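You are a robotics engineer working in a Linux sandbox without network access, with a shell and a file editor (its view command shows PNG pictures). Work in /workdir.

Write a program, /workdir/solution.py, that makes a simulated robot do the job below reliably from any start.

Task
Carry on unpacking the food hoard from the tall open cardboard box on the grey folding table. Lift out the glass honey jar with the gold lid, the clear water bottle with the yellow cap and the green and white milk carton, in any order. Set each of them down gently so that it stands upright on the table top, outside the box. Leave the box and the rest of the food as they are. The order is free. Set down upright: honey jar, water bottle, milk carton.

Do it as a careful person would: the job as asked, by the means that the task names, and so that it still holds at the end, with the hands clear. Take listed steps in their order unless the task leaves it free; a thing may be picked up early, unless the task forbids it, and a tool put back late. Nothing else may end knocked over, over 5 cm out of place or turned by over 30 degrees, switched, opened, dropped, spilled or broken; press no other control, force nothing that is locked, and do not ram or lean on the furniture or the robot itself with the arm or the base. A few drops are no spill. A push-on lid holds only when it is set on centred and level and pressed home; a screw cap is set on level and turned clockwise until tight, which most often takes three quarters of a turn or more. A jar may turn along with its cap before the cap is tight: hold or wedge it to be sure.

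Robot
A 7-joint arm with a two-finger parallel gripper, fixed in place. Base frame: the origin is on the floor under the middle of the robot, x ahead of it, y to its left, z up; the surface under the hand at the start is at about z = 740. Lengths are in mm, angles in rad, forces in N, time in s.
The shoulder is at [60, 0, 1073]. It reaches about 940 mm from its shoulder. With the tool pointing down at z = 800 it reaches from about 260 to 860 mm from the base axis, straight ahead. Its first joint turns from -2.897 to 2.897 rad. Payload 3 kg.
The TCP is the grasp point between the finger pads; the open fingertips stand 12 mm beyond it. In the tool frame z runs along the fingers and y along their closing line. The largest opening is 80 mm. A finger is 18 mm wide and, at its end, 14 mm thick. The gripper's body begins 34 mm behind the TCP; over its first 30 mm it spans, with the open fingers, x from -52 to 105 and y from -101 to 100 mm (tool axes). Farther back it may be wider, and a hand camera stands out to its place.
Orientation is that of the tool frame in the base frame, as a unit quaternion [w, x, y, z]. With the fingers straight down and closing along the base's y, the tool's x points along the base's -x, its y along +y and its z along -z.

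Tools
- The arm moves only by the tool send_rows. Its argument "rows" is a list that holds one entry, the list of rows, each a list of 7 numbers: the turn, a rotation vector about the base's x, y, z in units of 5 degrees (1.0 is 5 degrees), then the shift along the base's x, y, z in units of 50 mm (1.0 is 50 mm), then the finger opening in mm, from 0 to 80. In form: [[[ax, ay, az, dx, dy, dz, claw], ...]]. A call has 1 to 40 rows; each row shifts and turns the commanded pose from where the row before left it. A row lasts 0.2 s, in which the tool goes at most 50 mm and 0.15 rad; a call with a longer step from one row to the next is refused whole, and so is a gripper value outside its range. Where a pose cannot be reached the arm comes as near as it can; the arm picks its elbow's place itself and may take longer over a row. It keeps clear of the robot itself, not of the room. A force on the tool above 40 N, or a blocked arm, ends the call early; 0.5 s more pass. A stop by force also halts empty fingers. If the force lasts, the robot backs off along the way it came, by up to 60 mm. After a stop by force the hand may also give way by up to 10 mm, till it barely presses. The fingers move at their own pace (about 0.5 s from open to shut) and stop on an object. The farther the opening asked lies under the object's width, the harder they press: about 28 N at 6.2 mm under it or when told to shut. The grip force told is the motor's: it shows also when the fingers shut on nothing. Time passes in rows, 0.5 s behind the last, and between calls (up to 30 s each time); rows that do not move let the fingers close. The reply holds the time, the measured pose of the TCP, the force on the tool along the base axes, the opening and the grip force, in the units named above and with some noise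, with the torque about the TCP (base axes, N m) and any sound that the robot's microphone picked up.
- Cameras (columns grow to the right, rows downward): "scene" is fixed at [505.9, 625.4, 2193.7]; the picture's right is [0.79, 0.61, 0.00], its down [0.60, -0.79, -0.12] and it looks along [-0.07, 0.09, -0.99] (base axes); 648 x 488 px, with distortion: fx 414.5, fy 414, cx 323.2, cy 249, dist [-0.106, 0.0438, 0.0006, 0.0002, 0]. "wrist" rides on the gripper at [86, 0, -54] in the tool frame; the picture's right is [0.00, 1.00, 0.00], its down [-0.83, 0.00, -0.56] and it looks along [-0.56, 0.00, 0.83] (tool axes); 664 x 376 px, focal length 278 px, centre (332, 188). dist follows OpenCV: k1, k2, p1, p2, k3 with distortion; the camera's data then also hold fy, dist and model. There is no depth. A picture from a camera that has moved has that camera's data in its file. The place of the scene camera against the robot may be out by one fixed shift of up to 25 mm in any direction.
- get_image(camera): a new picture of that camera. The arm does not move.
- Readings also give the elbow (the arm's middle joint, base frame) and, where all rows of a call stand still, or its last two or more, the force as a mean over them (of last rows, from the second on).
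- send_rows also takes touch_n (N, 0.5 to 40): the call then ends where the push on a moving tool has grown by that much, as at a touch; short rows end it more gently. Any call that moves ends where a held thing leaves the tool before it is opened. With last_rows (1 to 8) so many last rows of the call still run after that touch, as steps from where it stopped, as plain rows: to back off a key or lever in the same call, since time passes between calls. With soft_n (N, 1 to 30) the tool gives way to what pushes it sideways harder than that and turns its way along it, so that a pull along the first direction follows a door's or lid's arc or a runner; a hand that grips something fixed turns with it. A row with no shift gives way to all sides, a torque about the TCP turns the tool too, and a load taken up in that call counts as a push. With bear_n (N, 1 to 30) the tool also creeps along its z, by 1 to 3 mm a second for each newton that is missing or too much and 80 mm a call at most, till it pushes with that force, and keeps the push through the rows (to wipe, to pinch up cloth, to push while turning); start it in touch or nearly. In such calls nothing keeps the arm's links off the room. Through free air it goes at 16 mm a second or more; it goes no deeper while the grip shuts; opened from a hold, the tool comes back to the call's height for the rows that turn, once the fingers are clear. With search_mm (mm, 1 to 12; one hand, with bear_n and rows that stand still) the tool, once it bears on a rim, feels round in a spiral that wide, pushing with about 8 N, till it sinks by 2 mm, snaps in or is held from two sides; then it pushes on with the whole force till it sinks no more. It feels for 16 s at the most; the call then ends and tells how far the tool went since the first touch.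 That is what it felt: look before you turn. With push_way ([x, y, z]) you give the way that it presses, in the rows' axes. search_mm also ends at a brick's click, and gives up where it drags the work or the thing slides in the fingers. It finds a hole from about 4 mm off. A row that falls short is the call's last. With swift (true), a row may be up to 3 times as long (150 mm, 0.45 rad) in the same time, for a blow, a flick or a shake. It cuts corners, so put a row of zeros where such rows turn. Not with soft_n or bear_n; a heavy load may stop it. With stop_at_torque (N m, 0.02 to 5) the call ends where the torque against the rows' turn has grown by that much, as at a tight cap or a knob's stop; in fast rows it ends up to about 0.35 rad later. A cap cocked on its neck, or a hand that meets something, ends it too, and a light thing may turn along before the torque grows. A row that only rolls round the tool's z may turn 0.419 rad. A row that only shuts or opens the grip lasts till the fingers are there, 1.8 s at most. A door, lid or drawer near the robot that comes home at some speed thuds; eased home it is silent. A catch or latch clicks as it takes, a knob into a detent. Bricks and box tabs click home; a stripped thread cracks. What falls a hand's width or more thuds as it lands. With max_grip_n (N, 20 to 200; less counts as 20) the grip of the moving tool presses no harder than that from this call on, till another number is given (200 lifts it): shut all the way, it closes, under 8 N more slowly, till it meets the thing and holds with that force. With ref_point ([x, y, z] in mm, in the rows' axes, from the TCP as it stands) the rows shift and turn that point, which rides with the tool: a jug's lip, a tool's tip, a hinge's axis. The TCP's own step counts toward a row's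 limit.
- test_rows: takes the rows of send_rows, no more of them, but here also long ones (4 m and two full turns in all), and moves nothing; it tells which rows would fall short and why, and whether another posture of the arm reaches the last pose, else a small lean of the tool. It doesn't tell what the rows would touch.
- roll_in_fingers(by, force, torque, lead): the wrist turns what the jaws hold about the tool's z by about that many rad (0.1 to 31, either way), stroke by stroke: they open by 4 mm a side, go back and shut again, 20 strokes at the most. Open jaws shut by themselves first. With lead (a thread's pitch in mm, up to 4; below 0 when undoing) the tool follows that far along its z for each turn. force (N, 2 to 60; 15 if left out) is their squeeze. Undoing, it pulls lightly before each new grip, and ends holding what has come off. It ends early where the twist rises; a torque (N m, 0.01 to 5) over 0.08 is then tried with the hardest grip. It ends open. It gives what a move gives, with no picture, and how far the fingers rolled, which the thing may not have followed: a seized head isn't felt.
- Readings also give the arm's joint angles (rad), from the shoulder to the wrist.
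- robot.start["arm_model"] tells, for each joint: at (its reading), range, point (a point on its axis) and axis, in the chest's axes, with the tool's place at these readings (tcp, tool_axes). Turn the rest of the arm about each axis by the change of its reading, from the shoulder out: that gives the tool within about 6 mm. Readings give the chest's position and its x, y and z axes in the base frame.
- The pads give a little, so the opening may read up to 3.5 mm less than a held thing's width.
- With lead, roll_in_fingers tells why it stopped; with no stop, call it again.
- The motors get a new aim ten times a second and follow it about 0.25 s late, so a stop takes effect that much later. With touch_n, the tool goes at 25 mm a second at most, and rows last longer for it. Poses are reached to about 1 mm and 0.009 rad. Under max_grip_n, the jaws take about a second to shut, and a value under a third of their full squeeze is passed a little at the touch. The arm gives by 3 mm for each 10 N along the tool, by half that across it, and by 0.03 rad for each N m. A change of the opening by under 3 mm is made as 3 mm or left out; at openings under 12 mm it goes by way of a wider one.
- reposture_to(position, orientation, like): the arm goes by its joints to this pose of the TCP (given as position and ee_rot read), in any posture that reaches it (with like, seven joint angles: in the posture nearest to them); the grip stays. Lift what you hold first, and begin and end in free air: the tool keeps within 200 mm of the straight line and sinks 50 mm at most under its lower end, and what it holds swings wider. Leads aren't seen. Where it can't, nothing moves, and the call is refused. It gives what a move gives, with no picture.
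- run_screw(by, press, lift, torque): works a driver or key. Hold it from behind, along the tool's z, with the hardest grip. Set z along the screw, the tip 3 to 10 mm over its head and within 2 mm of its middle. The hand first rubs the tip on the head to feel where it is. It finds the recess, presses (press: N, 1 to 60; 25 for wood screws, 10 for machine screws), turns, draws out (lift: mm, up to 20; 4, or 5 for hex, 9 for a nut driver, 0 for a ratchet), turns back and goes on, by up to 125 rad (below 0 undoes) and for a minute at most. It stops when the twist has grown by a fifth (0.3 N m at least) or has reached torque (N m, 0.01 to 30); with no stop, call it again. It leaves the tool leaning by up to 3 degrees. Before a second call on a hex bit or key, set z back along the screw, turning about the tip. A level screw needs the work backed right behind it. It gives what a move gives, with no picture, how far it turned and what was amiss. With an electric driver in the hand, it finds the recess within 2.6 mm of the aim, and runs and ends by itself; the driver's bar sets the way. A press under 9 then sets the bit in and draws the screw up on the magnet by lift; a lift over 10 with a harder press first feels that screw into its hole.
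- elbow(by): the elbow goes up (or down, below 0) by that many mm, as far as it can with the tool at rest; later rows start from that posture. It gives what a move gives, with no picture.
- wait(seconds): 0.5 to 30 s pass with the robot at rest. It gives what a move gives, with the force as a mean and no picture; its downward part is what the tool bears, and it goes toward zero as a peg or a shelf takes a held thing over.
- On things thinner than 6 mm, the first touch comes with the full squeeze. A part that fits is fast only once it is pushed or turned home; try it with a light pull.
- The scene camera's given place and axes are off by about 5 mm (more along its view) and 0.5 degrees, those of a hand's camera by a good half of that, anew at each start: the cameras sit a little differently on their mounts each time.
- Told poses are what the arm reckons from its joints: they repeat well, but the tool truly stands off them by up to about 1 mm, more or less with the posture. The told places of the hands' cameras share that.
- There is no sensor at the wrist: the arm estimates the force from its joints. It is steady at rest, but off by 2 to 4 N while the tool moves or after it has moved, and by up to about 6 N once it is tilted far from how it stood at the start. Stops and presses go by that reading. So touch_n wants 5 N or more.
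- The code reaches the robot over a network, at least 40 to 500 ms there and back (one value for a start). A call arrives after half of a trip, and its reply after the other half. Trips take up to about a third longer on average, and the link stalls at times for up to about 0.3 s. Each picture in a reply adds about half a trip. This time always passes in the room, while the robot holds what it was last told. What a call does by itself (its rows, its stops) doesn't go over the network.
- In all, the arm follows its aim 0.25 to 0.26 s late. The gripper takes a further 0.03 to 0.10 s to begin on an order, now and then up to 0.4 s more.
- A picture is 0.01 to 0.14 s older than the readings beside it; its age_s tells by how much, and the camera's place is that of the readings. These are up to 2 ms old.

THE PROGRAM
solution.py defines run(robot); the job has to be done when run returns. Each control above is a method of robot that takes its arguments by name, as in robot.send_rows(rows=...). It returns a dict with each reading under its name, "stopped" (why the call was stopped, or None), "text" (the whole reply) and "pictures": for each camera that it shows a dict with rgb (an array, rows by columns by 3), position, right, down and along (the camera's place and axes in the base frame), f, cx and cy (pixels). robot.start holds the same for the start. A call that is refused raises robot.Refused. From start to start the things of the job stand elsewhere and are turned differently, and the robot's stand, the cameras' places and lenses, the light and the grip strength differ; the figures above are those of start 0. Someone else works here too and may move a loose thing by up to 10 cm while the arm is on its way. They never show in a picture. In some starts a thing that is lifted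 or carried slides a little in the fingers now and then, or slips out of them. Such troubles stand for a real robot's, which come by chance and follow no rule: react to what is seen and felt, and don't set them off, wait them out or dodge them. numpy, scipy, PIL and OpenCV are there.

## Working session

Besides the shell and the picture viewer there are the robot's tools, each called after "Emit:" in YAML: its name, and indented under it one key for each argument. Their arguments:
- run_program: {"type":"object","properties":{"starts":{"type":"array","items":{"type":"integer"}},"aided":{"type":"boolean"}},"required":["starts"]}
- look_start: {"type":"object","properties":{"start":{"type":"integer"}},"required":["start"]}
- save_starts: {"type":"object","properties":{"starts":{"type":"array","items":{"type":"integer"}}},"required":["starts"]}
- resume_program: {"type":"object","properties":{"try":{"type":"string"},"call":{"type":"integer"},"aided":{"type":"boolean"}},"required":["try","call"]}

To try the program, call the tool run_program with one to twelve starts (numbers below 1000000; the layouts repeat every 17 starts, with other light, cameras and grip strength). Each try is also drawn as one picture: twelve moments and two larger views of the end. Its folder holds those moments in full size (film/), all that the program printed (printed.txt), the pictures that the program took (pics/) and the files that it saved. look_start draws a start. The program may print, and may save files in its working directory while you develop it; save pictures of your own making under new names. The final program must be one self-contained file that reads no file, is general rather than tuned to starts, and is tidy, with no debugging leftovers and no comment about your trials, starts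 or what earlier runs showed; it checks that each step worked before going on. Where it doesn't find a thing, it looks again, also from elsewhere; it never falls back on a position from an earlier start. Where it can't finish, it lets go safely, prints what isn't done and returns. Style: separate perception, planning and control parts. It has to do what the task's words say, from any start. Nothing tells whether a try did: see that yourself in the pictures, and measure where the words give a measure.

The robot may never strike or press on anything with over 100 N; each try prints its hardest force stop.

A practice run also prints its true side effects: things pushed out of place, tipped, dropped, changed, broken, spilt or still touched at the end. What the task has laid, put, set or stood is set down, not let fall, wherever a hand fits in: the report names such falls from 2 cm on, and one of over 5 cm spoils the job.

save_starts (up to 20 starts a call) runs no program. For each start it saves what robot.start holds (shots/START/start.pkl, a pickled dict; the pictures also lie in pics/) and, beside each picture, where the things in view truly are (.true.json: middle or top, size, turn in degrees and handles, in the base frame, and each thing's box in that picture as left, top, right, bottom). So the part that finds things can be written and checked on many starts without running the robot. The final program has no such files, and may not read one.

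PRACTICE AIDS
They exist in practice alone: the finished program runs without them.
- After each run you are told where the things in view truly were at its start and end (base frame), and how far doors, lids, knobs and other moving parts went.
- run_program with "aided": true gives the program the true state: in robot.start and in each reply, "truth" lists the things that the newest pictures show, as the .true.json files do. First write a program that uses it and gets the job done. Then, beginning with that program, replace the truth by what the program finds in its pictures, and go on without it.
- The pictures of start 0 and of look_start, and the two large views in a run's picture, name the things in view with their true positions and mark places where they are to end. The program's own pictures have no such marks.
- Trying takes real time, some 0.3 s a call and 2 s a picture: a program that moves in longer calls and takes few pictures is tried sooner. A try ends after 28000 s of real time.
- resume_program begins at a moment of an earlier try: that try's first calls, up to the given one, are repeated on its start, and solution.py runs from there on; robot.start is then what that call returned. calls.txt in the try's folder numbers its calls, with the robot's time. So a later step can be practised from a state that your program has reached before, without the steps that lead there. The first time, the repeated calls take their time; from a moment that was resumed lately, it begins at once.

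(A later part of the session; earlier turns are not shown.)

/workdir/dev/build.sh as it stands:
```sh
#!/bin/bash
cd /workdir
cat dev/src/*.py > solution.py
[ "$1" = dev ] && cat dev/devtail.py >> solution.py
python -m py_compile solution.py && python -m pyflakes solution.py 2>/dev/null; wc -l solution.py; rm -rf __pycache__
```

```bash
cd /workdir; cat dev/src/30_hand.py dev/src/40_main.py
```

```text
# ======================================================================================
# Control
# ======================================================================================

class Hand:
    """Moves the gripper along poses and keeps the last reading."""

    ROW_TURN, ROW_SHIFT, ROW_TIME, MOST_ROWS = np.radians(5.0), 50.0, 0.2, 40
    MOST_MISS = 8.0
    SWEEP = 330.0        # a turn by one rad takes as long as a shift by this much

    def __init__(self, robot, arm):
        self.robot, self.arm = robot, arm
        self.reading = robot.start
        self.claw = FULL_OPENING
        self._aim, self._aim_turn = self.position, self.rotation

    @property
    def position(self):
        return np.array(self.reading["position"], float)

    @property
    def rotation(self):
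        w, x, y, z = self.reading["ee_rot"]
        return Rotation.from_quat([x, y, z, w])

    @property
    def opening(self):
        return self.reading["opening"]

    @property
    def is_holding(self):
        return self.claw == 0 and self.opening > 12.0

    @property
    def pose(self):
        """The commanded pose, with the heading counted the way the last joint is wound."""
        x, y, z = self._aim_turn.as_matrix().T
        wound = self.arm.bearing(self._aim) - np.pi - self.reading["joint angles"][6]
        heading = wound + wrap(np.arctan2(y[0], -y[1]) - wound)
        return np.array([*self._aim, heading, np.arctan2(x[2], -z[2])])

    def _rows(self, poses):
        turns = Rotation.concatenate([self._aim_turn, Rotation.from_matrix(tool_axes(poses))])
        shifts = np.diff(np.vstack([self._aim, poses[:, :3]]), axis=0)
        steps = (turns[1:] * turns[:-1].inv()).as_rotvec()
        return np.column_stack([steps / self.ROW_TURN, shifts / self.ROW_SHIFT, np.full(len(poses), self.claw)]).tolist()

    def _timed(self, waypoints, speed):
        """One pose a row along the waypoints, easing in and out."""
        points = np.array([self.pose, *waypoints])
        legs = np.diff(points, axis=0)
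        lengths = np.maximum(np.linalg.norm(legs[:, :3], axis=1), self.SWEEP * np.linalg.norm(legs[:, 3:], axis=1))
        marks = np.concatenate([[0.0], np.cumsum(lengths + 1e-6)])
        count = int(np.ceil(marks[-1] / (speed * self.ROW_TIME))) + 2
        pace = np.minimum(np.minimum(np.arange(1, count + 1), np.arange(count, 0, -1)), 3.0) if count > 4 else np.ones(count)
        along = marks[-1] * np.cumsum(pace) / pace.sum()
        return np.column_stack([np.interp(along, marks, column) for column in points.T])

    def move(self, *waypoints, speed=200.0, touch=None):
        """Goes through the waypoints; returns why it stopped early, or None."""
        poses = self._timed(waypoints, speed)
        options = {"touch_n": touch} if touch else {}
        while len(poses):
            part, poses = poses[:self.MOST_ROWS], poses[self.MOST_ROWS:]
            self.reading = self.robot.send_rows(rows=[self._rows(part)], **options)
            stopped, misses = self.reading["stopped"], np.linalg.norm(part[:, :3] - self.position, axis=1)
            if not stopped and misses[-1] < self.MOST_MISS:
                self._aim, self._aim_turn = part[-1, :3], Rotation.from_matrix(tool_axes(part[-1]))
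                self._follow_reading()
                continue
            self._aim, self._aim_turn = self.position, self.rotation
            has_only_slid = stopped and "left the tool" in stopped and self.is_holding
            if not has_only_slid:
                return stopped or "the arm fell short"
            poses = self._timed([*part[min(np.argmin(misses) + 1, len(part) - 1):], *poses], speed)
        return None

    def repose(self, pose):
        """Goes to a pose by the joints, ending with the elbow straight up; returns whether it got there."""
        turn, joints = Rotation.from_matrix(tool_axes(pose)), self.reading["joint angles"]
        bearing = self.arm.bearing(pose)
        like = [bearing, joints[1], 0.0, joints[3], 0.0, joints[5], bearing - np.pi - pose[3]]
        try:
            self.reading = self.robot.reposture_to(position=pose[:3].tolist(), orientation=np.roll(turn.as_quat(), 1).tolist(),
                                                   like=[float(angle) for angle in like])
        except self.robot.Refused:
            return False
        self._aim, self._aim_turn = self.position, self.rotation
        return not self.reading["stopped"]

    def _follow_reading(self):
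        """Lets the reckoned aim drift toward the readings, so that errors do not add up."""
        self._aim = self._aim + 0.4 * (self.position - self._aim)
        self._aim_turn = Rotation.from_rotvec(0.4 * (self.rotation * self._aim_turn.inv()).as_rotvec()) * self._aim_turn

    def shut(self):
        self.claw = 0.0
        self.reading = self.robot.send_rows(rows=[[[0, 0, 0, 0, 0, 0, self.claw]] * 3])

    def release(self, opening):
        """Opens by small steps with pauses, so that a held thing settles between the fingers."""
        steps = [min(self.opening + slack, opening) for slack in (4.0, 7.5, 11.0, 17.0, 28.0)] if self.is_holding else []
        self.claw = opening
        self.reading = self.robot.send_rows(rows=[[[0, 0, 0, 0, 0, 0, claw] for claw in (*steps, opening) for _ in range(4)]])

    def picture(self, camera):
        return self.robot.get_image(camera=camera)["pictures"][camera]


@dataclass(frozen=True)
class Scene:
    box: Box
    table: TableMap
    upright: list        # the things of the job that stand, in the box or on the table
    clutter: list

    def others(self, thing):
        return [other for other in self.upright if other.kind is not thing.kind] + self.clutter


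class Surveyor:
    """Takes the cameras round and tells where the box, the things and the free table are."""

    HIGH, LOW = TABLE_Z + 640.0, TABLE_Z + 540.0      # heights of the hand's camera
    CLEAR_Z = TABLE_Z + 450.0                         # the empty hand is above everything from here on
    LEAST_MATCH = 0.45

    def __init__(self, hand):
        self.hand, self.camera, self.viewpoints = hand, WristCamera(), ViewPlanner(hand.arm)
        self.box, self.table = None, None
        self.room_views, self.table_spots, self.last_places = [], [], {}

    def view(self):
        """A view of the hand's camera from where it is."""
        sight = (self.hand.picture("wrist"), self.hand.position, self.hand.rotation, self.hand.opening)
        if self.hand.claw == FULL_OPENING:
            self.camera.calibrate(*sight)
        return self.camera.view(*sight)

    def go_over(self, spot, height):
        goal, start = self.viewpoints.pose_over(spot, height), self.hand.pose
        raised = self.hand.arm.above(start, self.CLEAR_Z)[0] if start[2] < self.CLEAR_Z else start
        if start[2] < self.CLEAR_Z - 10.0 or self.hand.claw != FULL_OPENING:
            self.hand.claw = FULL_OPENING
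            self.hand.move(raised)
        if not all(self.hand.repose(pose) for pose in self.viewpoints.swing(raised, goal, 1.0)):
            self.hand.move(*self.viewpoints.swing(self.hand.pose, goal, 0.15))

    def _look(self, spot, height):
        self.go_over(spot, height)
        return self.view()

    def _nearest_first(self, spots):
        bearings = [self.hand.arm.bearing(spot) for spot in spots]
        here = self.hand.arm.bearing(self.hand.position)
        order = np.argsort(bearings)
        return [spots[index] for index in (order if len(spots) == 0 or here < np.mean(bearings) else order[::-1])]

    def _box_guesses(self):
        """Rough places of the box: the last one, then from the room's camera, then from a sweep of the hand."""
        if self.box is not None:
            yield self.box
        shoulder = self.hand.arm.shoulder
        bearing = self.hand.arm.bearing(self.hand.position)
        for turn in (0.0, 0.9, -0.9, 1.8, -1.8):
            if turn:
                view = self._look(shoulder + 600.0 * heading_vector(np.clip(bearing + turn, -2.6, 2.6)), self.HIGH)
                box, match = match_box(view, Grid(view.position, 450.0, 8.0))
                if match > self.LEAST_MATCH:
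                    yield box
            self.room_views.append(View(self.hand.picture("scene")))
            box, match = match_box(self.room_views[-1], Grid(shoulder, 1100.0, 12.0))
            if match > self.LEAST_MATCH:
                yield box

    def _box_views(self, box, sideways=0.0):
        out, side = heading_vector([box.lid_heading, box.lid_heading + np.pi / 2])
        spots = [box.centre + along * side + sideways * out for along in (-90.0, 90.0)]
        return [self._look(spot, self.LOW) for spot in self._nearest_first(spots)]

    def _survey_box(self):
        """Finds the box; returns views into it, or None."""
        for guess in self._box_guesses():
            overview = self._look(guess.centre + 50.0 * heading_vector(guess.lid_heading), self.HIGH)
            rough, match = match_box(overview, Grid(guess.centre, 400.0, 8.0))
            if match > self.LEAST_MATCH:
                views = [overview, *self._box_views(rough)]
                box = refine_box(rough, views)
                if box is not None:
                    self.box = box
                    return views
        return None

    def _in_box(self, kind, views):
        rim = self.box.centre[2]
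        thing = find_thing(kind, views, Grid(self.box.centre, 200.0, 3.0), rim + np.arange(-30.0, 70.0, 8.0))
        return thing if thing is not None and self.box.holds(thing.top) else None

    def _table_views(self, spots, height):
        views = [self._look(spot, height) for spot in self._nearest_first(spots)]
        for view in views:
            view.hide(self.box.corners(0.0))
        return views

    def _on_table(self, kind, views, around, half_size):
        top = TABLE_Z + kind.height
        thing = find_thing(kind, views, Grid(around, half_size, 4.0), [top]) if views else None
        return thing if thing is not None and abs(thing.top[2] - top) < 30.0 else None

    def _look_again(self, kind):
        """Seeks a thing from close by where it was last had, then from other places over the box."""
        place = self.last_places.get(kind)
        if place is not None and not self.box.holds(place):
            aside = 50.0 * heading_vector(self.hand.arm.bearing(place) + np.pi / 2)
            thing = self._on_table(kind, self._table_views([place - aside, place + aside], self.LOW), place, 250.0)
            if thing is not None:
                return thing
        return self._in_box(kind, self._box_views(self.box, -50.0) + self._box_views(self.box, 50.0))

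    def _survey_table(self):
        """Views of all the table within reach; the first time, chooses where to take them from."""
        if self.table_spots:
            return self._table_views(self.table_spots, self.HIGH)
        self.room_views.append(View(self.hand.picture("scene")))
        self.table_spots = self.viewpoints.table_spots(TableMap(self.room_views))
        views = self._table_views(self.table_spots, self.HIGH)
        side_spot = self.viewpoints.side_spot(find_lamp(views + self.room_views[:1]), self.box)
        if side_spot is not None:
            self.table_spots.append(side_spot)
            views += self._table_views([side_spot], self.HIGH)
        return views

    def survey(self):
        """The scene as it is now, or None if the box is not found."""
        if self.box is None and self._survey_box() is None:
            return None
        table_views = self._survey_table()
        box_views = self._survey_box()
        if box_views is None:
            return None
        things = [self._in_box(kind, box_views) or self._on_table(kind, table_views, self.box.centre, 900.0)
                  or self._look_again(kind) for kind in KINDS]
        things = [thing for thing in things if thing is not None]
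        self.last_places.update({thing.kind: thing.top for thing in things})
        self.table = TableMap(table_views, [thing for thing in things if not self.box.holds(thing.top)], self.table)
        return Scene(self.box, self.table, things, find_lamp(table_views + self.room_views[:1]))

    def still_there(self, thing):
        """Whether the hand's camera, from where it is, sees the thing in its place."""
        seen, support = FINDERS[thing.kind].refine(thing, [self.view()], (4.0, 2.0, 1.5), z_stiffness=0.7)
        return support > 0.3 and np.linalg.norm(seen.top - thing.top) < 5.0


class Unpacker:
    """Looks, plans and moves one thing, round by round, until all stand on the table."""

    MOST_ROUNDS, MOST_EASINGS = 12, 3
    GRIP_TOUCH, TABLE_TOUCH, LIFT_TOUCH = 6.0, 7.0, 16.0
    MOST_SLIDE = 32.0    # a touch this far above the table is no longer the table

    def __init__(self, robot):
        arm = ArmModel(robot.start)
        self.hand = Hand(robot, arm)
        self.surveyor, self.planner = Surveyor(self.hand), TransferPlanner(arm)
        self.easings = 0
        self.set_down = set()    # kinds that the hand has stood on the table; one that fell there does not count
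        self.done = set()        # those of them that were then seen upright

    def unpack(self):
        for rounds_left in range(self.MOST_ROUNDS, -1, -1):
            scene = self.surveyor.survey()
            if scene is None:
                return
            self.done = self.set_down & {thing.kind for thing in scene.upright if not scene.box.holds(thing.top)}
            waiting = [thing for thing in scene.upright if thing.kind not in self.done]
            standing = [thing for thing in scene.upright if thing.kind in self.done]
            if not waiting or rounds_left == 0:
                return
            transfers = self.planner.sequence(waiting, scene.box, standing + scene.clutter, scene.table,
                                              may_ease=self.easings < self.MOST_EASINGS)
            if not transfers:
                return
            self._handle(transfers[0], scene)

    def _handle(self, transfer, scene):
        planned, shift = transfer.easing or (transfer.grasp, None)
        grasp, kind = self._take(planned, scene.box), planned.thing.kind
        if grasp is None:
            print(f"The {kind.name} was not gripped; looking again.")
        elif shift is not None:
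            self.easings += 1
            self._ease(grasp, shift)
        elif self._lift(grasp, transfer.route[0]) and self._deliver(grasp, transfer, scene):
            self.set_down.add(kind)
        elif self.hand.is_holding:
            print(f"The {kind.name} did not get to its place; putting it back.")
            self.hand.move(shifted(grasp.pose, (self.hand.pose[2] - grasp.pose[2]) * UP), speed=100)
            self._lower(grasp.pose)
        else:
            print(f"The {kind.name} slipped out of the fingers; looking for it.")
            self.surveyor.last_places[kind] = self.hand.position
        self._let_go(planned.opening if scene.box.holds(self.hand.position) else FULL_OPENING)

    def _take(self, grasp, box):
        """Comes down on the thing and shuts the fingers; returns the grasp as it came out, or None."""
        hand = self.hand
        hand.claw = grasp.opening
        if hand.move(*self.planner.grasping.approach(grasp.pose, box)) or not self.surveyor.still_there(grasp.thing):
            return None
        if hand.move(shifted(grasp.pose, 48.0 * UP), speed=100):
            return None
        if hand.move(shifted(grasp.pose, -5.0 * grasp.stops_at_rim * UP), speed=14, touch=self.GRIP_TOUCH):
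            hand.move(shifted(hand.pose, 1.0 * UP))
        kind = grasp.thing.kind
        if hand.position[2] - grasp.pose[2] + grasp.shortfall > kind.grip_depths[0] - kind.grip_depths[1] + 2.0:
            return None
        hand.shut()
        return replace(grasp, pose=hand.pose) if -14.0 < hand.opening - kind.grip_width < 1.0 else None

    def _ease(self, grasp, shift):
        """Sets the thing a little off the wall, so that a finger fits in beside it."""
        raised = shifted(grasp.pose, 6.0 * UP)
        if not self.hand.move(raised, speed=20, touch=self.LIFT_TOUCH):
            self.hand.move(shifted(raised, shift), speed=15, touch=self.GRIP_TOUCH)
        self.hand.move(shifted(self.hand.pose, (grasp.pose[2] - self.hand.pose[2]) * UP), speed=10, touch=self.TABLE_TOUCH)

    def _lift(self, grasp, lifted):
        hand = self.hand
        stopped = hand.move(shifted(grasp.pose, 12.0 * UP), speed=25, touch=self.LIFT_TOUCH) or hand.move(lifted, speed=100)
        return not stopped and hand.is_holding

    def _deliver(self, grasp, transfer, scene):
        """Carries the lifted thing to its place, or to another one if that is not free, and lowers it."""
        start, others = transfer.route[0], scene.others(grasp.thing)

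        def transfers():
            yield transfer
            places, gaps = self.planner.places(grasp, start, scene.box, scene.table)
            apart = np.linalg.norm(places[:, :2] - transfer.place[:2], axis=1) > 100.0
            yield from itertools.islice(self.planner.transfers(grasp, start, places[apart], gaps[apart], scene.box, others), 2)

        for option in transfers():
            place = np.array([*option.place[:2], TABLE_Z + grasp.hang, *option.place[3:]])
            stopped = self.hand.move(*option.route[1:], speed=150)
            if not stopped and self._lower(place) and self.hand.position[2] - place[2] < self.MOST_SLIDE:
                self.surveyor.last_places[grasp.thing.kind] = grasp.carried_to(place).top
                return True
            if not self.hand.is_holding:
                return False
            height = option.route[1][2]
            self.hand.move(self.hand.arm.above(self.hand.pose, height)[0], option.route[1], start, speed=120)
        return False

    def _lower(self, pose):
        """Lowers the held thing until something bears it; returns whether that came about."""
        hand = self.hand
        for _ in range(5):
            before = hand.position[2]
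            hand.move(shifted(pose, -15.0 * UP), speed=12, touch=self.TABLE_TOUCH)
            if not hand.is_holding:
                return False
            if hand.position[2] < pose[2] + 4.0 or hand.position[2] > before - 1.5:
                return True
        return False

    def _let_go(self, opening):
        """Opens the fingers and takes them up off the thing."""
        self.hand.release(opening)
        self.hand.move(shifted(self.hand.pose, HOVER * UP), speed=100)

    def finish(self):
        """Sets down what the hand may still hold, and says what is not done."""
        if self.hand.is_holding:
            self._lower(np.array([*self.hand.pose[:2], TABLE_Z + 70.0, *self.hand.pose[3:]]))
            self._let_go(FULL_OPENING)
        missing = [kind.name for kind in KINDS if kind not in self.done]
        if missing:
            print("Not done: not seen upright on the table: " + ", ".join(missing) + ".")
        else:
            print("Done: the honey jar, the water bottle and the milk carton stand on the table.")


def run(robot):
    unpacker = Unpacker(robot)
    try:
        unpacker.unpack()
    except robot.Refused as refusal:
        print(f"The robot refused a move: {refusal}")
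    unpacker.finish()
```

```bash
cd /workdir; cat dev/devtail.py; cat dev/exphead.py; cat dev/exp.sh; cat dev/brief.sh; cat dev/replay.py; tail -40 solution.py; ls runs | tail -30
```

```text
# ---- development only ----
import pickle, time as _time, traceback, sys as _sys
_NAMES = {'honey jar': 'jar', 'water bottle': 'bot', 'long life milk carton': 'car'}
class _Spy:
    def __init__(s, robot):
        s._r = robot; s.start = {**pickle.load(open('/workdir/shots/0/start.pkl', 'rb')), **robot.start} if 'arm_model' not in robot.start else robot.start; s.Refused = robot.Refused; s.log = []; s.last = robot.start; s.f = open('log.txt', 'w'); s.n = 0
    def say(s, *a): s.f.write(' '.join(str(x) for x in a) + '\n'); s.f.flush()
    def _who(s):
        f = _sys._getframe(2); out = []
        while f:
            if f.f_code.co_name.startswith('_') and f.f_code.co_name not in ('_look',) or f.f_code.co_name in ('still_there', 'finish'): out.append(f.f_code.co_name)
            if f.f_code.co_name in ('unpack', 'run'): break
            f = f.f_back
        return '/'.join(o.strip('_') for o in out[::-1] if o != '_handle')
    def _note(s, kind, r, who):
        s.n += 1
        if kind != 'pic': s.last = r
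        if 'survey' in who or 'views' in who:
            if not r.get('stopped'): return
        rel = ''
        for t in r.get('truth', []) or []:
            if t['name'] in _NAMES and 'position' in r and np.linalg.norm(np.array(t['centre'][:2]) - r['position'][:2]) < 40:
                rel += ' %s rel %s foot %d tilt %s' % (_NAMES[t['name']], np.round(np.array(t['centre']) - r['position']).astype(int), t['foot_top_z'][0], t['tilt'])
        snd = [l for l in r.get('text', '').split('\n') if 'sound' in l.lower() or 'heard' in l.lower()]
        if kind != 'pic': s.say(' ', s.n, who, kind, 't%.0f' % r['time_s'], r['position'], 'o', r['opening'], 'g', r['gripper_force'], 'F', r['wrist_force'], 'q3 %.1f' % r['joint angles'][2], rel, (r.get('stopped') or '')[:70], *snd)
    def send_rows(s, **k): r = s._r.send_rows(**k); s._note('rows', r, s._who()); return r
    def reposture_to(s, **k):
        try: r = s._r.reposture_to(**k)
        except s.Refused as e: s.say('REFUSED', e); raise
        s._note('repose', r, s._who()); return r
    def wait(s, **k): r = s._r.wait(**k); s._note('wait', r, s._who()); return r
    def get_image(s, camera):
        r = s._r.get_image(camera=camera); who = s._who(); s._note('pic', r, who)
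        pic = dict(r['pictures'][camera]); pic['rgb'] = cv2.imencode('.png', pic['rgb'])[1]
        s.log.append(dict(tag=who, n=s.n, cam=camera, pic=pic, truth=r.get('truth'), position=s.last['position'], ee_rot=s.last['ee_rot'], opening=s.last['opening'], joints=s.last['joint angles']))
        return r
    def __getattr__(s, n): return getattr(s._r, n)
_run = run
def run(robot):
    np.set_printoptions(suppress=True, precision=1, linewidth=200)
    spy = _Spy(robot); known = {}
    survey, handle, there = Surveyor.survey, Unpacker._handle, Surveyor.still_there
    def _survey(self):
        sc = survey(self)
        for e in spy.log:
            for t in e['truth'] or []: known[t['name']] = t
        def err(t):
            k = known.get({JAR: 'honey jar', BOTTLE: 'water bottle', CARTON: 'long life milk carton'}[t.kind])
            return '%s %s' % (t.kind.name.split()[1][:3], t.top if k is None else t.top - [*k['centre'][:2], k['foot_top_z'][0] + t.kind.height])
        spy.say('SURVEY t%.0f' % spy.last['time_s'], None if sc is None else ('in', [err(t) for t in sc.upright if sc.box.holds(t.top)], 'out', [err(t) for t in sc.upright if not sc.box.holds(t.top)], len(self.table_spots), 'lamp', len(sc.clutter)))
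        return sc
    def _handle(self, T, sc):
        g = T.easing[0] if T.easing else T.grasp
        spy.say('HANDLE' + ('-EASE' if T.easing else ''), g.thing.kind.name, g.pose[:3], 'h', round(np.degrees(g.pose[3] - self.hand.arm.bearing(g.pose))), 'lean', round(np.degrees(g.pose[4])), 'open', g.opening, 'short', g.shortfall, 'rim', g.stops_at_rim, 'place', T.place[:3], 'merit', round(T.merit))
        return handle(self, T, sc)
    def still_there(self, thing):
        ok = there(self, thing)
        if not ok: spy.say('  NOT THERE')
        return ok
    Surveyor.survey, Unpacker._handle, Surveyor.still_there = _survey, _handle, still_there
    try: _run(spy)
    except Exception: spy.say(traceback.format_exc()); raise
    finally:
        Surveyor.survey, Unpacker._handle, Surveyor.still_there = survey, handle, there
        spy.say('END t', spy.last['time_s']); pickle.dump(spy.log, open('log.pkl', 'wb'))

import pickle
class Exp:
    def __init__(s, robot):
        np.set_printoptions(suppress=True, precision=1, linewidth=200)
        s.r = robot; s.arm = ArmModel(pickle.load(open('/workdir/shots/0/start.pkl', 'rb'))); s.h = Hand(robot, s.arm); s.known = {}
        s.h.claw = 0.0 if robot.start['gripper_force'] > 5 else robot.start['opening']
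    def truth(s, name, pic=True):
        T = s.r.get_image(camera='wrist')['truth'] + s.r.get_image(camera='scene')['truth'] if pic else s.h.reading['truth']
        t = [t for t in T if name in t['name']]
        if not t: return None
        t = t[0]; c = np.array(t['centre'], float)
        lids = [np.array(l['centre'], float) for l in T if l['name'] == 'lid']
        want = {'jar': 44, 'bottle': 104, 'carton': 100}[name]
        lids = [l for l in lids if abs(np.linalg.norm(l - c) - want) < 5]
        return c, t['tilt'], (lids[0] if lids else None)
    def show(s, tag, name):
        r = s.h.reading; t = s.truth(name, False)
        print(tag, r['position'], 'o', r['opening'], 'g', r['gripper_force'], 'F', r['wrist_force'], 'T', r['wrist_torque'], None if t is None else (t[0] - s.h.position, t[1]), (r['stopped'] or '')[:50])
    def claw(s, o, n=4):
        s.h.claw = o; s.h.reading = s.r.send_rows(rows=[[[0, 0, 0, 0, 0, 0, o]] * n])
#!/bin/bash
cd /workdir; cat dev/src/00_head.py dev/src/10_see.py dev/src/20_plan.py dev/src/30_hand.py dev/exphead.py - > solution.py
#!/bin/bash
# condensed logs
for d in "$@"; do echo "== $d"; grep -E "^SURVEY|^HANDLE|NOT THERE|left the tool|heard|fell short|REFUSED|Traceback|Error|blocked|above 40|END" $d/log.txt | sed -E 's/stopped in row [0-9]+: //; s/; the commanded pose is//' | cut -c1-190; done
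import sys, time, glob
sys.path.insert(0,'dev')
from data import *
exec(''.join(open(f).read() for f in sorted(glob.glob('dev/src/*.py'))+['dev/truthstub.py']))
np.set_printoptions(suppress=True, precision=1, linewidth=200)
def args(e):
    w,x,y,z=e['ee_rot']; return e['pic'],np.array(e['position']),Rotation.from_quat([x,y,z,w]),e['opening']
class Run:
    def __init__(s,r):
        s.L=loadlog(r)
        for e in s.L: e['tag']=e['tag'].removeprefix('survey/')
        s.cam=WristCamera(); s.name=r
        for e in [e for e in s.L if e['cam']=='wrist' and e['opening']>78][:3]: s.cam.calibrate(*args(e))
        n=int(r.split('start')[-1]); s.start=pickle.load(open(f'shots/{n%17}/start.pkl','rb')); s.arm=ArmModel(s.start)
        s.rounds=[]; prev=None
        for e in s.L:
            if e['tag']=='table_views' and prev!='table_views': s.rounds.append([])
            if s.rounds: s.rounds[-1].append(e)
            prev=e['tag']
    def view(s,e): return s.cam.view(*args(e)) if e['cam']=='wrist' else View(e['pic'])
    def scene(s,i):
        R=s.rounds[i]; bv=[s.view(e) for e in R if e['tag'].startswith('survey_box') and e['cam']=='wrist'][:3]
        rough,_=match_box(bv[0],Grid(bv[0].position,400,8)); box=refine_box(rough,bv)
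        tv=[s.view(e) for e in R if e['tag']=='table_views']
        for v in tv: v.hide(box.corners(0))
        return box,bv,tv
def showmap(tm,box,things=(),pts=()):
    im=np.dstack([np.clip(tm.room*2.5+40*(tm.room>0),0,255)]*3).astype(np.uint8)
    q=lambda p:tuple(np.rint((np.array(p[:2])-tm.grid.xy[0,0])/tm.grid.cell).astype(int).tolist())
    for P in box.prisms()+[p for t in things for p in t.prisms()]:
        x,y,yaw,a,b,r,_,_=P; c=[np.array([x,y])+u*(a+r)*heading_vector(yaw)[:2]+v*(b+r)*heading_vector(yaw+np.pi/2)[:2] for u,v in ((1,1),(1,-1),(-1,-1),(-1,1))]
        cv2.polylines(im,[np.array([q(p) for p in c])],True,(255,160,0))
    cv2.circle(im,q([60,0]),3,(255,0,0),-1)
    for p in pts: cv2.circle(im,q(p),2,(255,0,255),-1)
    return im[::-1].copy()
        """Opens by small steps with pauses, so that a held thing settles between the fingers."""
        steps = [min(self.opening + slack, opening) for slack in (4.0, 7.5, 11.0, 17.0, 28.0)] if self.is_holding else []
        self.claw = opening
        self.reading = self.robot.send_rows(rows=[[[0, 0, 0, 0, 0, 0, claw] for claw in (*steps, opening) for _ in range(4)]])

    def picture(self, camera):
        return self.robot.get_image(camera=camera)["pictures"][camera]

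import pickle
class Exp:
    def __init__(s, robot):
        np.set_printoptions(suppress=True, precision=1, linewidth=200)
        s.r = robot; s.arm = ArmModel(pickle.load(open('/workdir/shots/0/start.pkl', 'rb'))); s.h = Hand(robot, s.arm); s.known = {}
        s.h.claw = 0.0 if robot.start['gripper_force'] > 5 else robot.start['opening']
    def truth(s, name, pic=True):
        T = s.r.get_image(camera='wrist')['truth'] + s.r.get_image(camera='scene')['truth'] if pic else s.h.reading['truth']
        t = [t for t in T if name in t['name']]
        if not t: return None
        t = t[0]; c = np.array(t['centre'], float)
        lids = [np.array(l['centre'], float) for l in T if l['name'] == 'lid']
        want = {'jar': 44, 'bottle': 104, 'carton': 100}[name]
        lids = [l for l in lids if abs(np.linalg.norm(l - c) - want) < 5]
        return c, t['tilt'], (lids[0] if lids else None)
    def show(s, tag, name):
        r = s.h.reading; t = s.truth(name, False)
        print(tag, r['position'], 'o', r['opening'], 'g', r['gripper_force'], 'F', r['wrist_force'], 'T', r['wrist_torque'], None if t is None else (t[0] - s.h.position, t[1]), (r['stopped'] or '')[:50])
    def claw(s, o, n=4):
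        s.h.claw = o; s.h.reading = s.r.send_rows(rows=[[[0, 0, 0, 0, 0, 0, o]] * n])
def run(robot):
    e=Exp(robot); h=e.h
    c,tilt,lid=e.truth('jar'); d=(lid-c)*[1,1,0]; d/=np.linalg.norm(d); print(c,tilt,lid,d,h.pose)
    b=e.arm.bearing(lid); hd=np.arctan2(-d[1],-d[0]); hd=b-2.3+wrap(hd-b+2.3)
    g=np.array([*(lid+3*UP+1*d),hd,0]); print(g, np.degrees(hd-b))
    h.move(shifted(g,350*UP)); h.move(shifted(g,60*UP)); h.move(g,speed=15,touch=7); e.show('at','jar')
    e.claw(62); e.claw(56.5); e.show('grip','jar')
    R=92
    for th in (20,45,70,90):
        p=shifted(g,R*np.sin(np.radians(th))*UP*1.15-d*R*(1-np.cos(np.radians(th))))
        h.move(p,speed=30); e.show('arc %d'%th,'jar')
    h.move(shifted(p,20*UP),speed=30); e.show('up','jar')
013_start3
013_start4
013_start6
013_start8
014_start8
015_start8
016_start11
016_start12
016_start14
016_start15
016_start16
016_start17
016_start18
016_start22
016_start7
016_start9
017_start17
018_start19
018_start20
018_start21
018_start23
018_start24
018_start25
018_start26
018_start27
018_start28
018_start29
018_start30
018_start31
019_start0
```

```bash
cd /workdir; dev/build.sh dev
```

```text
1400 solution.py
```

Emit:
run_program:
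  starts: [37,54,35,36,40,49]
  aided: true

```text
start 37: the program ran to its end; ended at 341 s after 159 calls; force stops 0; side effects: none; picture: runs/020_start37/film.png
truly, at the start (base frame, mm): honey jar middle [225.0, -812.0, 1011.0], turned 0.0 degrees; folding table top [160.0, -955.0, 740.0], turned 0.0 degrees; water bottle middle [205.0, -695.0, 960.0], turned 0.0 degrees; long life milk carton middle [245.0, -627.0, 955.0], turned 0.0 degrees; locking tongue middle [132.0, -735.0, 1017.0], turned to -6.0 degrees (shut 0.0, open 60.0); lid middle [245.0, -627.0, 1054.0], turned 0.0 degrees; lid middle [205.0, -695.0, 1063.0], turned 0.0 degrees; locking tab middle [144.0, -735.0, 1001.0], turned to -0.0 degrees (shut 0.0, open 90.0)
truly, at the end (base frame, mm): honey jar middle [0.0, -661.0, 788.0], turned -18.0 degrees; folding table top [160.0, -955.0, 740.0], turned 0.0 degrees; water bottle middle [-325.0, -718.0, 846.0], turned -40.0 degrees; long life milk carton middle [-1.0, -781.0, 841.0], turned -4.0 degrees; locking tongue middle [132.0, -735.0, 1017.0], turned to -6.0 degrees (shut 0.0, open 60.0); locking tab middle [144.0, -735.0, 1001.0], turned to -0.1 degrees (shut 0.0, open 90.0); cardboard box lid middle [372.0, -743.0, 1028.0], turned to 180.9 degrees (shut 0.0, open 180.0); tuck flap middle [445.0, -750.0, 1045.0], turned to 3.0 degrees (shut 0.0, open 90.0); can of kidney beans middle [218.0, -814.0, 908.0], turned 110.0 degrees; tall cardboard box middle [230.0, -737.0, 885.0], turned 0.0 degrees; lid middle [-1.0, -781.0, 941.0], turned -4.0 degrees; trail meal pouch middle [230.0, -755.0, 838.0], turned 0.0 degrees; can of kidney beans middle [218.0, -814.0, 798.0], turned 40.0 degrees; can of tomatoes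 middle [204.0, -696.0, 798.0], turned 0.0 degrees; can of tomatoes middle [245.0, -627.0, 798.0], turned 0.0 degrees; lid middle [0.0, -661.0, 832.0], turned -18.0 degrees
truly, parts that move: locking tongue turns from 0 (shut) to 60 (open) degrees: -6 at the start, -6 to -6 on the way, -6 at the end; locking tab turns from 0 (shut) to 90 (open) degrees: -0 at the start, -0.1 to -0 on the way, -0.1 at the end; cardboard box lid turns from 0 (shut) to 180 (open) degrees: 180.1 at the start, 180.1 to 180.9 on the way, 180.9 at the end; tuck flap turns from 0 (shut) to 90 (open) degrees: 3 at the start, 3 to 3 on the way, 3 at the end; lamp shade turns from -50 (shut) to 40 (open) degrees: 0 at the start, 0 to 0 on the way, 0 at the end; lamp gooseneck turns from -70 (shut) to 70 (open) degrees: -0 at the start, -0 to -0 on the way, -0 at the end; lamp neck turns from -35 (shut) to 30 (open) degrees: 0.2 at the start, 0.2 to 0.2 on the way, 0.2 at the end
The honey jar slipped out of the fingers; looking for it.
The milk carton slipped out of the fingers; looking for it.
Done: the honey jar, the water bottle and the milk carton stand on the table.

start 54: the program ran to its end; ended at 228 s after 113 calls; force stops 0; side effects: none; picture: runs/020_start54/film.png
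truly, at the start (base frame, mm): honey jar middle [225.0, -812.0, 1011.0], turned 0.0 degrees; water bottle middle [205.0, -695.0, 960.0], turned 0.0 degrees; long life milk carton middle [245.0, -627.0, 955.0], turned 0.0 degrees; lid middle [245.0, -627.0, 1054.0], turned 0.0 degrees; lid middle [205.0, -695.0, 1063.0], turned 0.0 degrees; cardboard box lid middle [372.0, -742.0, 1029.0], turned to 180.1 degrees (shut 0.0, open 180.0); locking tongue middle [132.0, -735.0, 1017.0], turned to -6.0 degrees (shut 0.0, open 60.0); tuck flap middle [445.0, -749.0, 1047.0], turned to 3.0 degrees (shut 0.0, open 90.0); locking tab middle [144.0, -735.0, 1001.0], turned to -0.0 degrees (shut 0.0, open 90.0); lid middle [225.0, -812.0, 1056.0], turned 0.0 degrees
truly, at the end (base frame, mm): honey jar middle [0.0, -660.0, 788.0], turned -17.0 degrees; water bottle middle [-319.0, -661.0, 846.0], turned -41.0 degrees; long life milk carton middle [-1.0, -780.0, 841.0], turned -4.0 degrees; locking tongue middle [132.0, -735.0, 1017.0], turned to -6.0 degrees (shut 0.0, open 60.0); locking tab middle [144.0, -735.0, 1001.0], turned to -0.1 degrees (shut 0.0, open 90.0); cardboard box lid middle [372.0, -742.0, 1028.0], turned to 180.5 degrees (shut 0.0, open 180.0); tuck flap middle [445.0, -749.0, 1046.0], turned to 3.0 degrees (shut 0.0, open 90.0); can of kidney beans middle [218.0, -814.0, 908.0], turned 110.0 degrees; lid middle [-1.0, -781.0, 941.0], turned -4.0 degrees; tall cardboard box middle [230.0, -737.0, 885.0], turned 0.0 degrees; trail meal pouch middle [230.0, -755.0, 838.0], turned 0.0 degrees; can of tomatoes middle [205.0, -696.0, 798.0], turned 0.0 degrees; can of tomatoes middle [245.0, -627.0, 798.0], turned 0.0 degrees; lid middle [0.0, -660.0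, 832.0], turned -17.0 degrees
truly, parts that move: cardboard box lid turns from 0 (shut) to 180 (open) degrees: 180.1 at the start, 180.1 to 180.5 on the way, 180.5 at the end; locking tongue turns from 0 (shut) to 60 (open) degrees: -6 at the start, -6 to -6 on the way, -6 at the end; tuck flap turns from 0 (shut) to 90 (open) degrees: 3 at the start, 3 to 3 on the way, 3 at the end; locking tab turns from 0 (shut) to 90 (open) degrees: -0 at the start, -0.1 to -0 on the way, -0.1 at the end; lamp shade turns from -50 (shut) to 40 (open) degrees: 0 at the start, 0 to 0 on the way, 0 at the end; lamp gooseneck turns from -70 (shut) to 70 (open) degrees: -0 at the start, -0 to -0 on the way, -0 at the end; lamp neck turns from -35 (shut) to 30 (open) degrees: 0.2 at the start, 0.2 to 0.2 on the way, 0.2 at the end
Done: the honey jar, the water bottle and the milk carton stand on the table.

start 35: the program ran to its end; ended at 230 s after 126 calls; force stops 0; side effects: none; picture: runs/020_start35/film.png
truly, at the start (base frame, mm): honey jar middle [642.0, 589.0, 1011.0], turned -135.0 degrees; folding table top [590.0, 739.0, 740.0], turned -135.0 degrees; water bottle middle [739.0, 520.0, 960.0], turned -135.0 degrees; long life milk carton middle [759.0, 443.0, 955.0], turned -135.0 degrees
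truly, at the end (base frame, mm): honey jar middle [403.0, 745.0, 788.0], turned -115.0 degrees; folding table top [590.0, 739.0, 740.0], turned -135.0 degrees; water bottle middle [283.0, 701.0, 846.0], turned -101.0 degrees; long life milk carton middle [360.0, 360.0, 841.0], turned -130.0 degrees; cardboard box lid middle [587.0, 436.0, 1028.0], turned to 180.6 degrees (shut 0.0, open 180.0); tuck flap middle [530.0, 389.0, 1046.0], turned to 3.0 degrees (shut 0.0, open 90.0); locking tongue middle [762.0, 600.0, 1017.0], turned to -6.0 degrees (shut 0.0, open 60.0); locking tab middle [753.0, 592.0, 1001.0], turned to -0.1 degrees (shut 0.0, open 90.0); can of kidney beans middle [645.0, 594.0, 908.0], turned -25.0 degrees; tall cardboard box middle [691.0, 532.0, 885.0], turned -135.0 degrees; trail meal pouch middle [678.0, 545.0, 838.0], turned -135.0 degrees; can of kidney beans middle [646.0, 595.0, 798.0], turned -95.0 degrees; lid middle [283.0, 701.0, 950.0], turned -101.0 degrees; can of tomatoes middle [739.0, 521.0, 798.0], turned -135.0 degrees; lid middle [403.0, 745.0, 832.0], turned -115.0 degrees; can of tomatoes middle [759.0, 444.0, 798.0], turned -135.0 degrees
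truly, parts that move: cardboard box lid turns from 0 (shut) to 180 (open) degrees: 180.1 at the start, 180.1 to 180.6 on the way, 180.6 at the end; tuck flap turns from 0 (shut) to 90 (open) degrees: 3 at the start, 3 to 3 on the way, 3 at the end; locking tongue turns from 0 (shut) to 60 (open) degrees: -6 at the start, -6 to -6 on the way, -6 at the end; locking tab turns from 0 (shut) to 90 (open) degrees: -0 at the start, -0.1 to -0 on the way, -0.1 at the end
Done: the honey jar, the water bottle and the milk carton stand on the table.

start 36: the program ran to its end; ended at 254 s after 126 calls; force stops 0; side effects: none; picture: runs/020_start36/film.png
truly, at the start (base frame, mm): honey jar middle [-12.0, 737.0, 1011.0], turned -90.0 degrees; folding table top [-155.0, 890.0, 740.0], turned -90.0 degrees; water bottle middle [105.0, 757.0, 960.0], turned -90.0 degrees; long life milk carton middle [174.0, 717.0, 955.0], turned -90.0 degrees; tuck flap middle [51.0, 517.0, 1047.0], turned to 3.0 degrees (shut 0.0, open 90.0); cardboard box lid middle [58.0, 590.0, 1029.0], turned to 180.1 degrees (shut 0.0, open 180.0)
truly, at the end (base frame, mm): honey jar middle [-360.0, 620.0, 788.0], turned -92.0 degrees; folding table top [-155.0, 890.0, 740.0], turned -90.0 degrees; water bottle middle [-281.0, 745.0, 846.0], turned -63.0 degrees; long life milk carton middle [-402.0, 461.0, 841.0], turned -90.0 degrees; cardboard box lid middle [58.0, 590.0, 1028.0], turned to 180.4 degrees (shut 0.0, open 180.0); locking tongue middle [65.0, 830.0, 1017.0], turned to -6.0 degrees (shut 0.0, open 60.0); tuck flap middle [51.0, 517.0, 1046.0], turned to 3.0 degrees (shut 0.0, open 90.0); locking tab middle [65.0, 818.0, 1001.0], turned to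 -0.1 degrees (shut 0.0, open 90.0); can of kidney beans middle [-13.0, 743.0, 908.0], turned 20.0 degrees; tall cardboard box middle [63.0, 732.0, 885.0], turned -90.0 degrees; lid middle [-281.0, 745.0, 950.0], turned -63.0 degrees; trail meal pouch middle [45.0, 732.0, 838.0], turned -90.0 degrees; can of kidney beans middle [-13.0, 744.0, 798.0], turned -50.0 degrees; can of tomatoes middle [105.0, 757.0, 798.0], turned -90.0 degrees; can of tomatoes middle [174.0, 717.0, 798.0], turned -90.0 degrees
truly, parts that move: tuck flap turns from 0 (shut) to 90 (open) degrees: 3 at the start, 3 to 3 on the way, 3 at the end; cardboard box lid turns from 0 (shut) to 180 (open) degrees: 180.1 at the start, 180.1 to 180.4 on the way, 180.4 at the end; locking tongue turns from 0 (shut) to 60 (open) degrees: -6 at the start, -6 to -6 on the way, -6 at the end; locking tab turns from 0 (shut) to 90 (open) degrees: -0 at the start, -0.1 to -0 on the way, -0.1 at the end
Done: the honey jar, the water bottle and the milk carton stand on the table.

start 40: the program ran to its end; ended at 308 s after 149 calls; force stops 0; side effects: none; picture: runs/020_start40/film.png
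truly, at the start (base frame, mm): honey jar middle [613.0, 631.0, 1011.0], turned -135.0 degrees; folding table top [555.0, 774.0, 740.0], turned -135.0 degrees; water bottle middle [710.0, 562.0, 960.0], turned -135.0 degrees; long life milk carton middle [730.0, 485.0, 955.0], turned -135.0 degrees; tuck flap middle [502.0, 430.0, 1047.0], turned to 3.0 degrees (shut 0.0, open 90.0); cardboard box lid middle [558.0, 477.0, 1029.0], turned to 180.1 degrees (shut 0.0, open 180.0); lid middle [613.0, 631.0, 1056.0], turned -135.0 degrees; lid middle [730.0, 485.0, 1054.0], turned -135.0 degrees; lid middle [710.0, 562.0, 1063.0], turned -135.0 degrees
truly, at the end (base frame, mm): honey jar middle [260.0, 645.0, 788.0], turned -114.0 degrees; folding table top [555.0, 774.0, 740.0], turned -135.0 degrees; water bottle middle [341.0, 742.0, 846.0], turned -121.0 degrees; long life milk carton middle [379.0, 361.0, 841.0], turned -131.0 degrees; cardboard box lid middle [558.0, 478.0, 1028.0], turned to 180.9 degrees (shut 0.0, open 180.0); tuck flap middle [501.0, 431.0, 1045.0], turned to 3.0 degrees (shut 0.0, open 90.0); locking tongue middle [733.0, 642.0, 1017.0], turned to -6.0 degrees (shut 0.0, open 60.0); locking tab middle [724.0, 634.0, 1001.0], turned to -0.1 degrees (shut 0.0, open 90.0); can of kidney beans middle [616.0, 637.0, 908.0], turned -25.0 degrees; tall cardboard box middle [662.0, 574.0, 885.0], turned -135.0 degrees; lid middle [341.0, 742.0, 950.0], turned -121.0 degrees; trail meal pouch middle [649.0, 587.0, 838.0], turned -135.0 degrees; lid middle [379.0, 361.0, 941.0], turned -131.0 degrees; can of kidney beans middle [617.0, 637.0, 798.0], turned -95.0 degrees; can of tomatoes middle [710.0, 563.0, 798.0], turned -135.0 degrees; can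 of tomatoes middle [730.0, 486.0, 798.0], turned -135.0 degrees
truly, parts that move: tuck flap turns from 0 (shut) to 90 (open) degrees: 3 at the start, 3 to 3 on the way, 3 at the end; cardboard box lid turns from 0 (shut) to 180 (open) degrees: 180.1 at the start, 180.1 to 180.9 on the way, 180.9 at the end; locking tongue turns from 0 (shut) to 60 (open) degrees: -6 at the start, -6 to -6 on the way, -6 at the end; locking tab turns from 0 (shut) to 90 (open) degrees: -0 at the start, -0.1 to -0 on the way, -0.1 at the end
The honey jar slipped out of the fingers; looking for it.
Done: the honey jar, the water bottle and the milk carton stand on the table.

start 49: the program ran to its end; ended at 29 s after 32 calls; force stops 0; side effects: none; picture: runs/020_start49/film.png
truly, at the start (base frame, mm): honey jar middle [-12.0, 778.0, 1011.0], turned -90.0 degrees; folding table top [-155.0, 890.0, 740.0], turned -90.0 degrees; water bottle middle [105.0, 798.0, 960.0], turned -90.0 degrees; long life milk carton middle [173.0, 758.0, 955.0], turned -90.0 degrees; tuck flap middle [51.0, 558.0, 1047.0], turned to 3.0 degrees (shut 0.0, open 90.0); cardboard box lid middle [58.0, 631.0, 1029.0], turned to 180.1 degrees (shut 0.0, open 180.0)
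truly, at the end (base frame, mm): honey jar middle [-12.0, 778.0, 1011.0], turned -90.0 degrees; folding table top [-155.0, 890.0, 740.0], turned -90.0 degrees; water bottle middle [105.0, 798.0, 960.0], turned -90.0 degrees; long life milk carton middle [173.0, 758.0, 955.0], turned -90.0 degrees
truly, parts that move: tuck flap turns from 0 (shut) to 90 (open) degrees: 3 at the start, 3 to 3 on the way, 3 at the end; cardboard box lid turns from 0 (shut) to 180 (open) degrees: 180.1 at the start, 180.1 to 180.1 on the way, 180.1 at the end
Not done: not seen upright on the table: honey jar, water bottle, milk carton.
```

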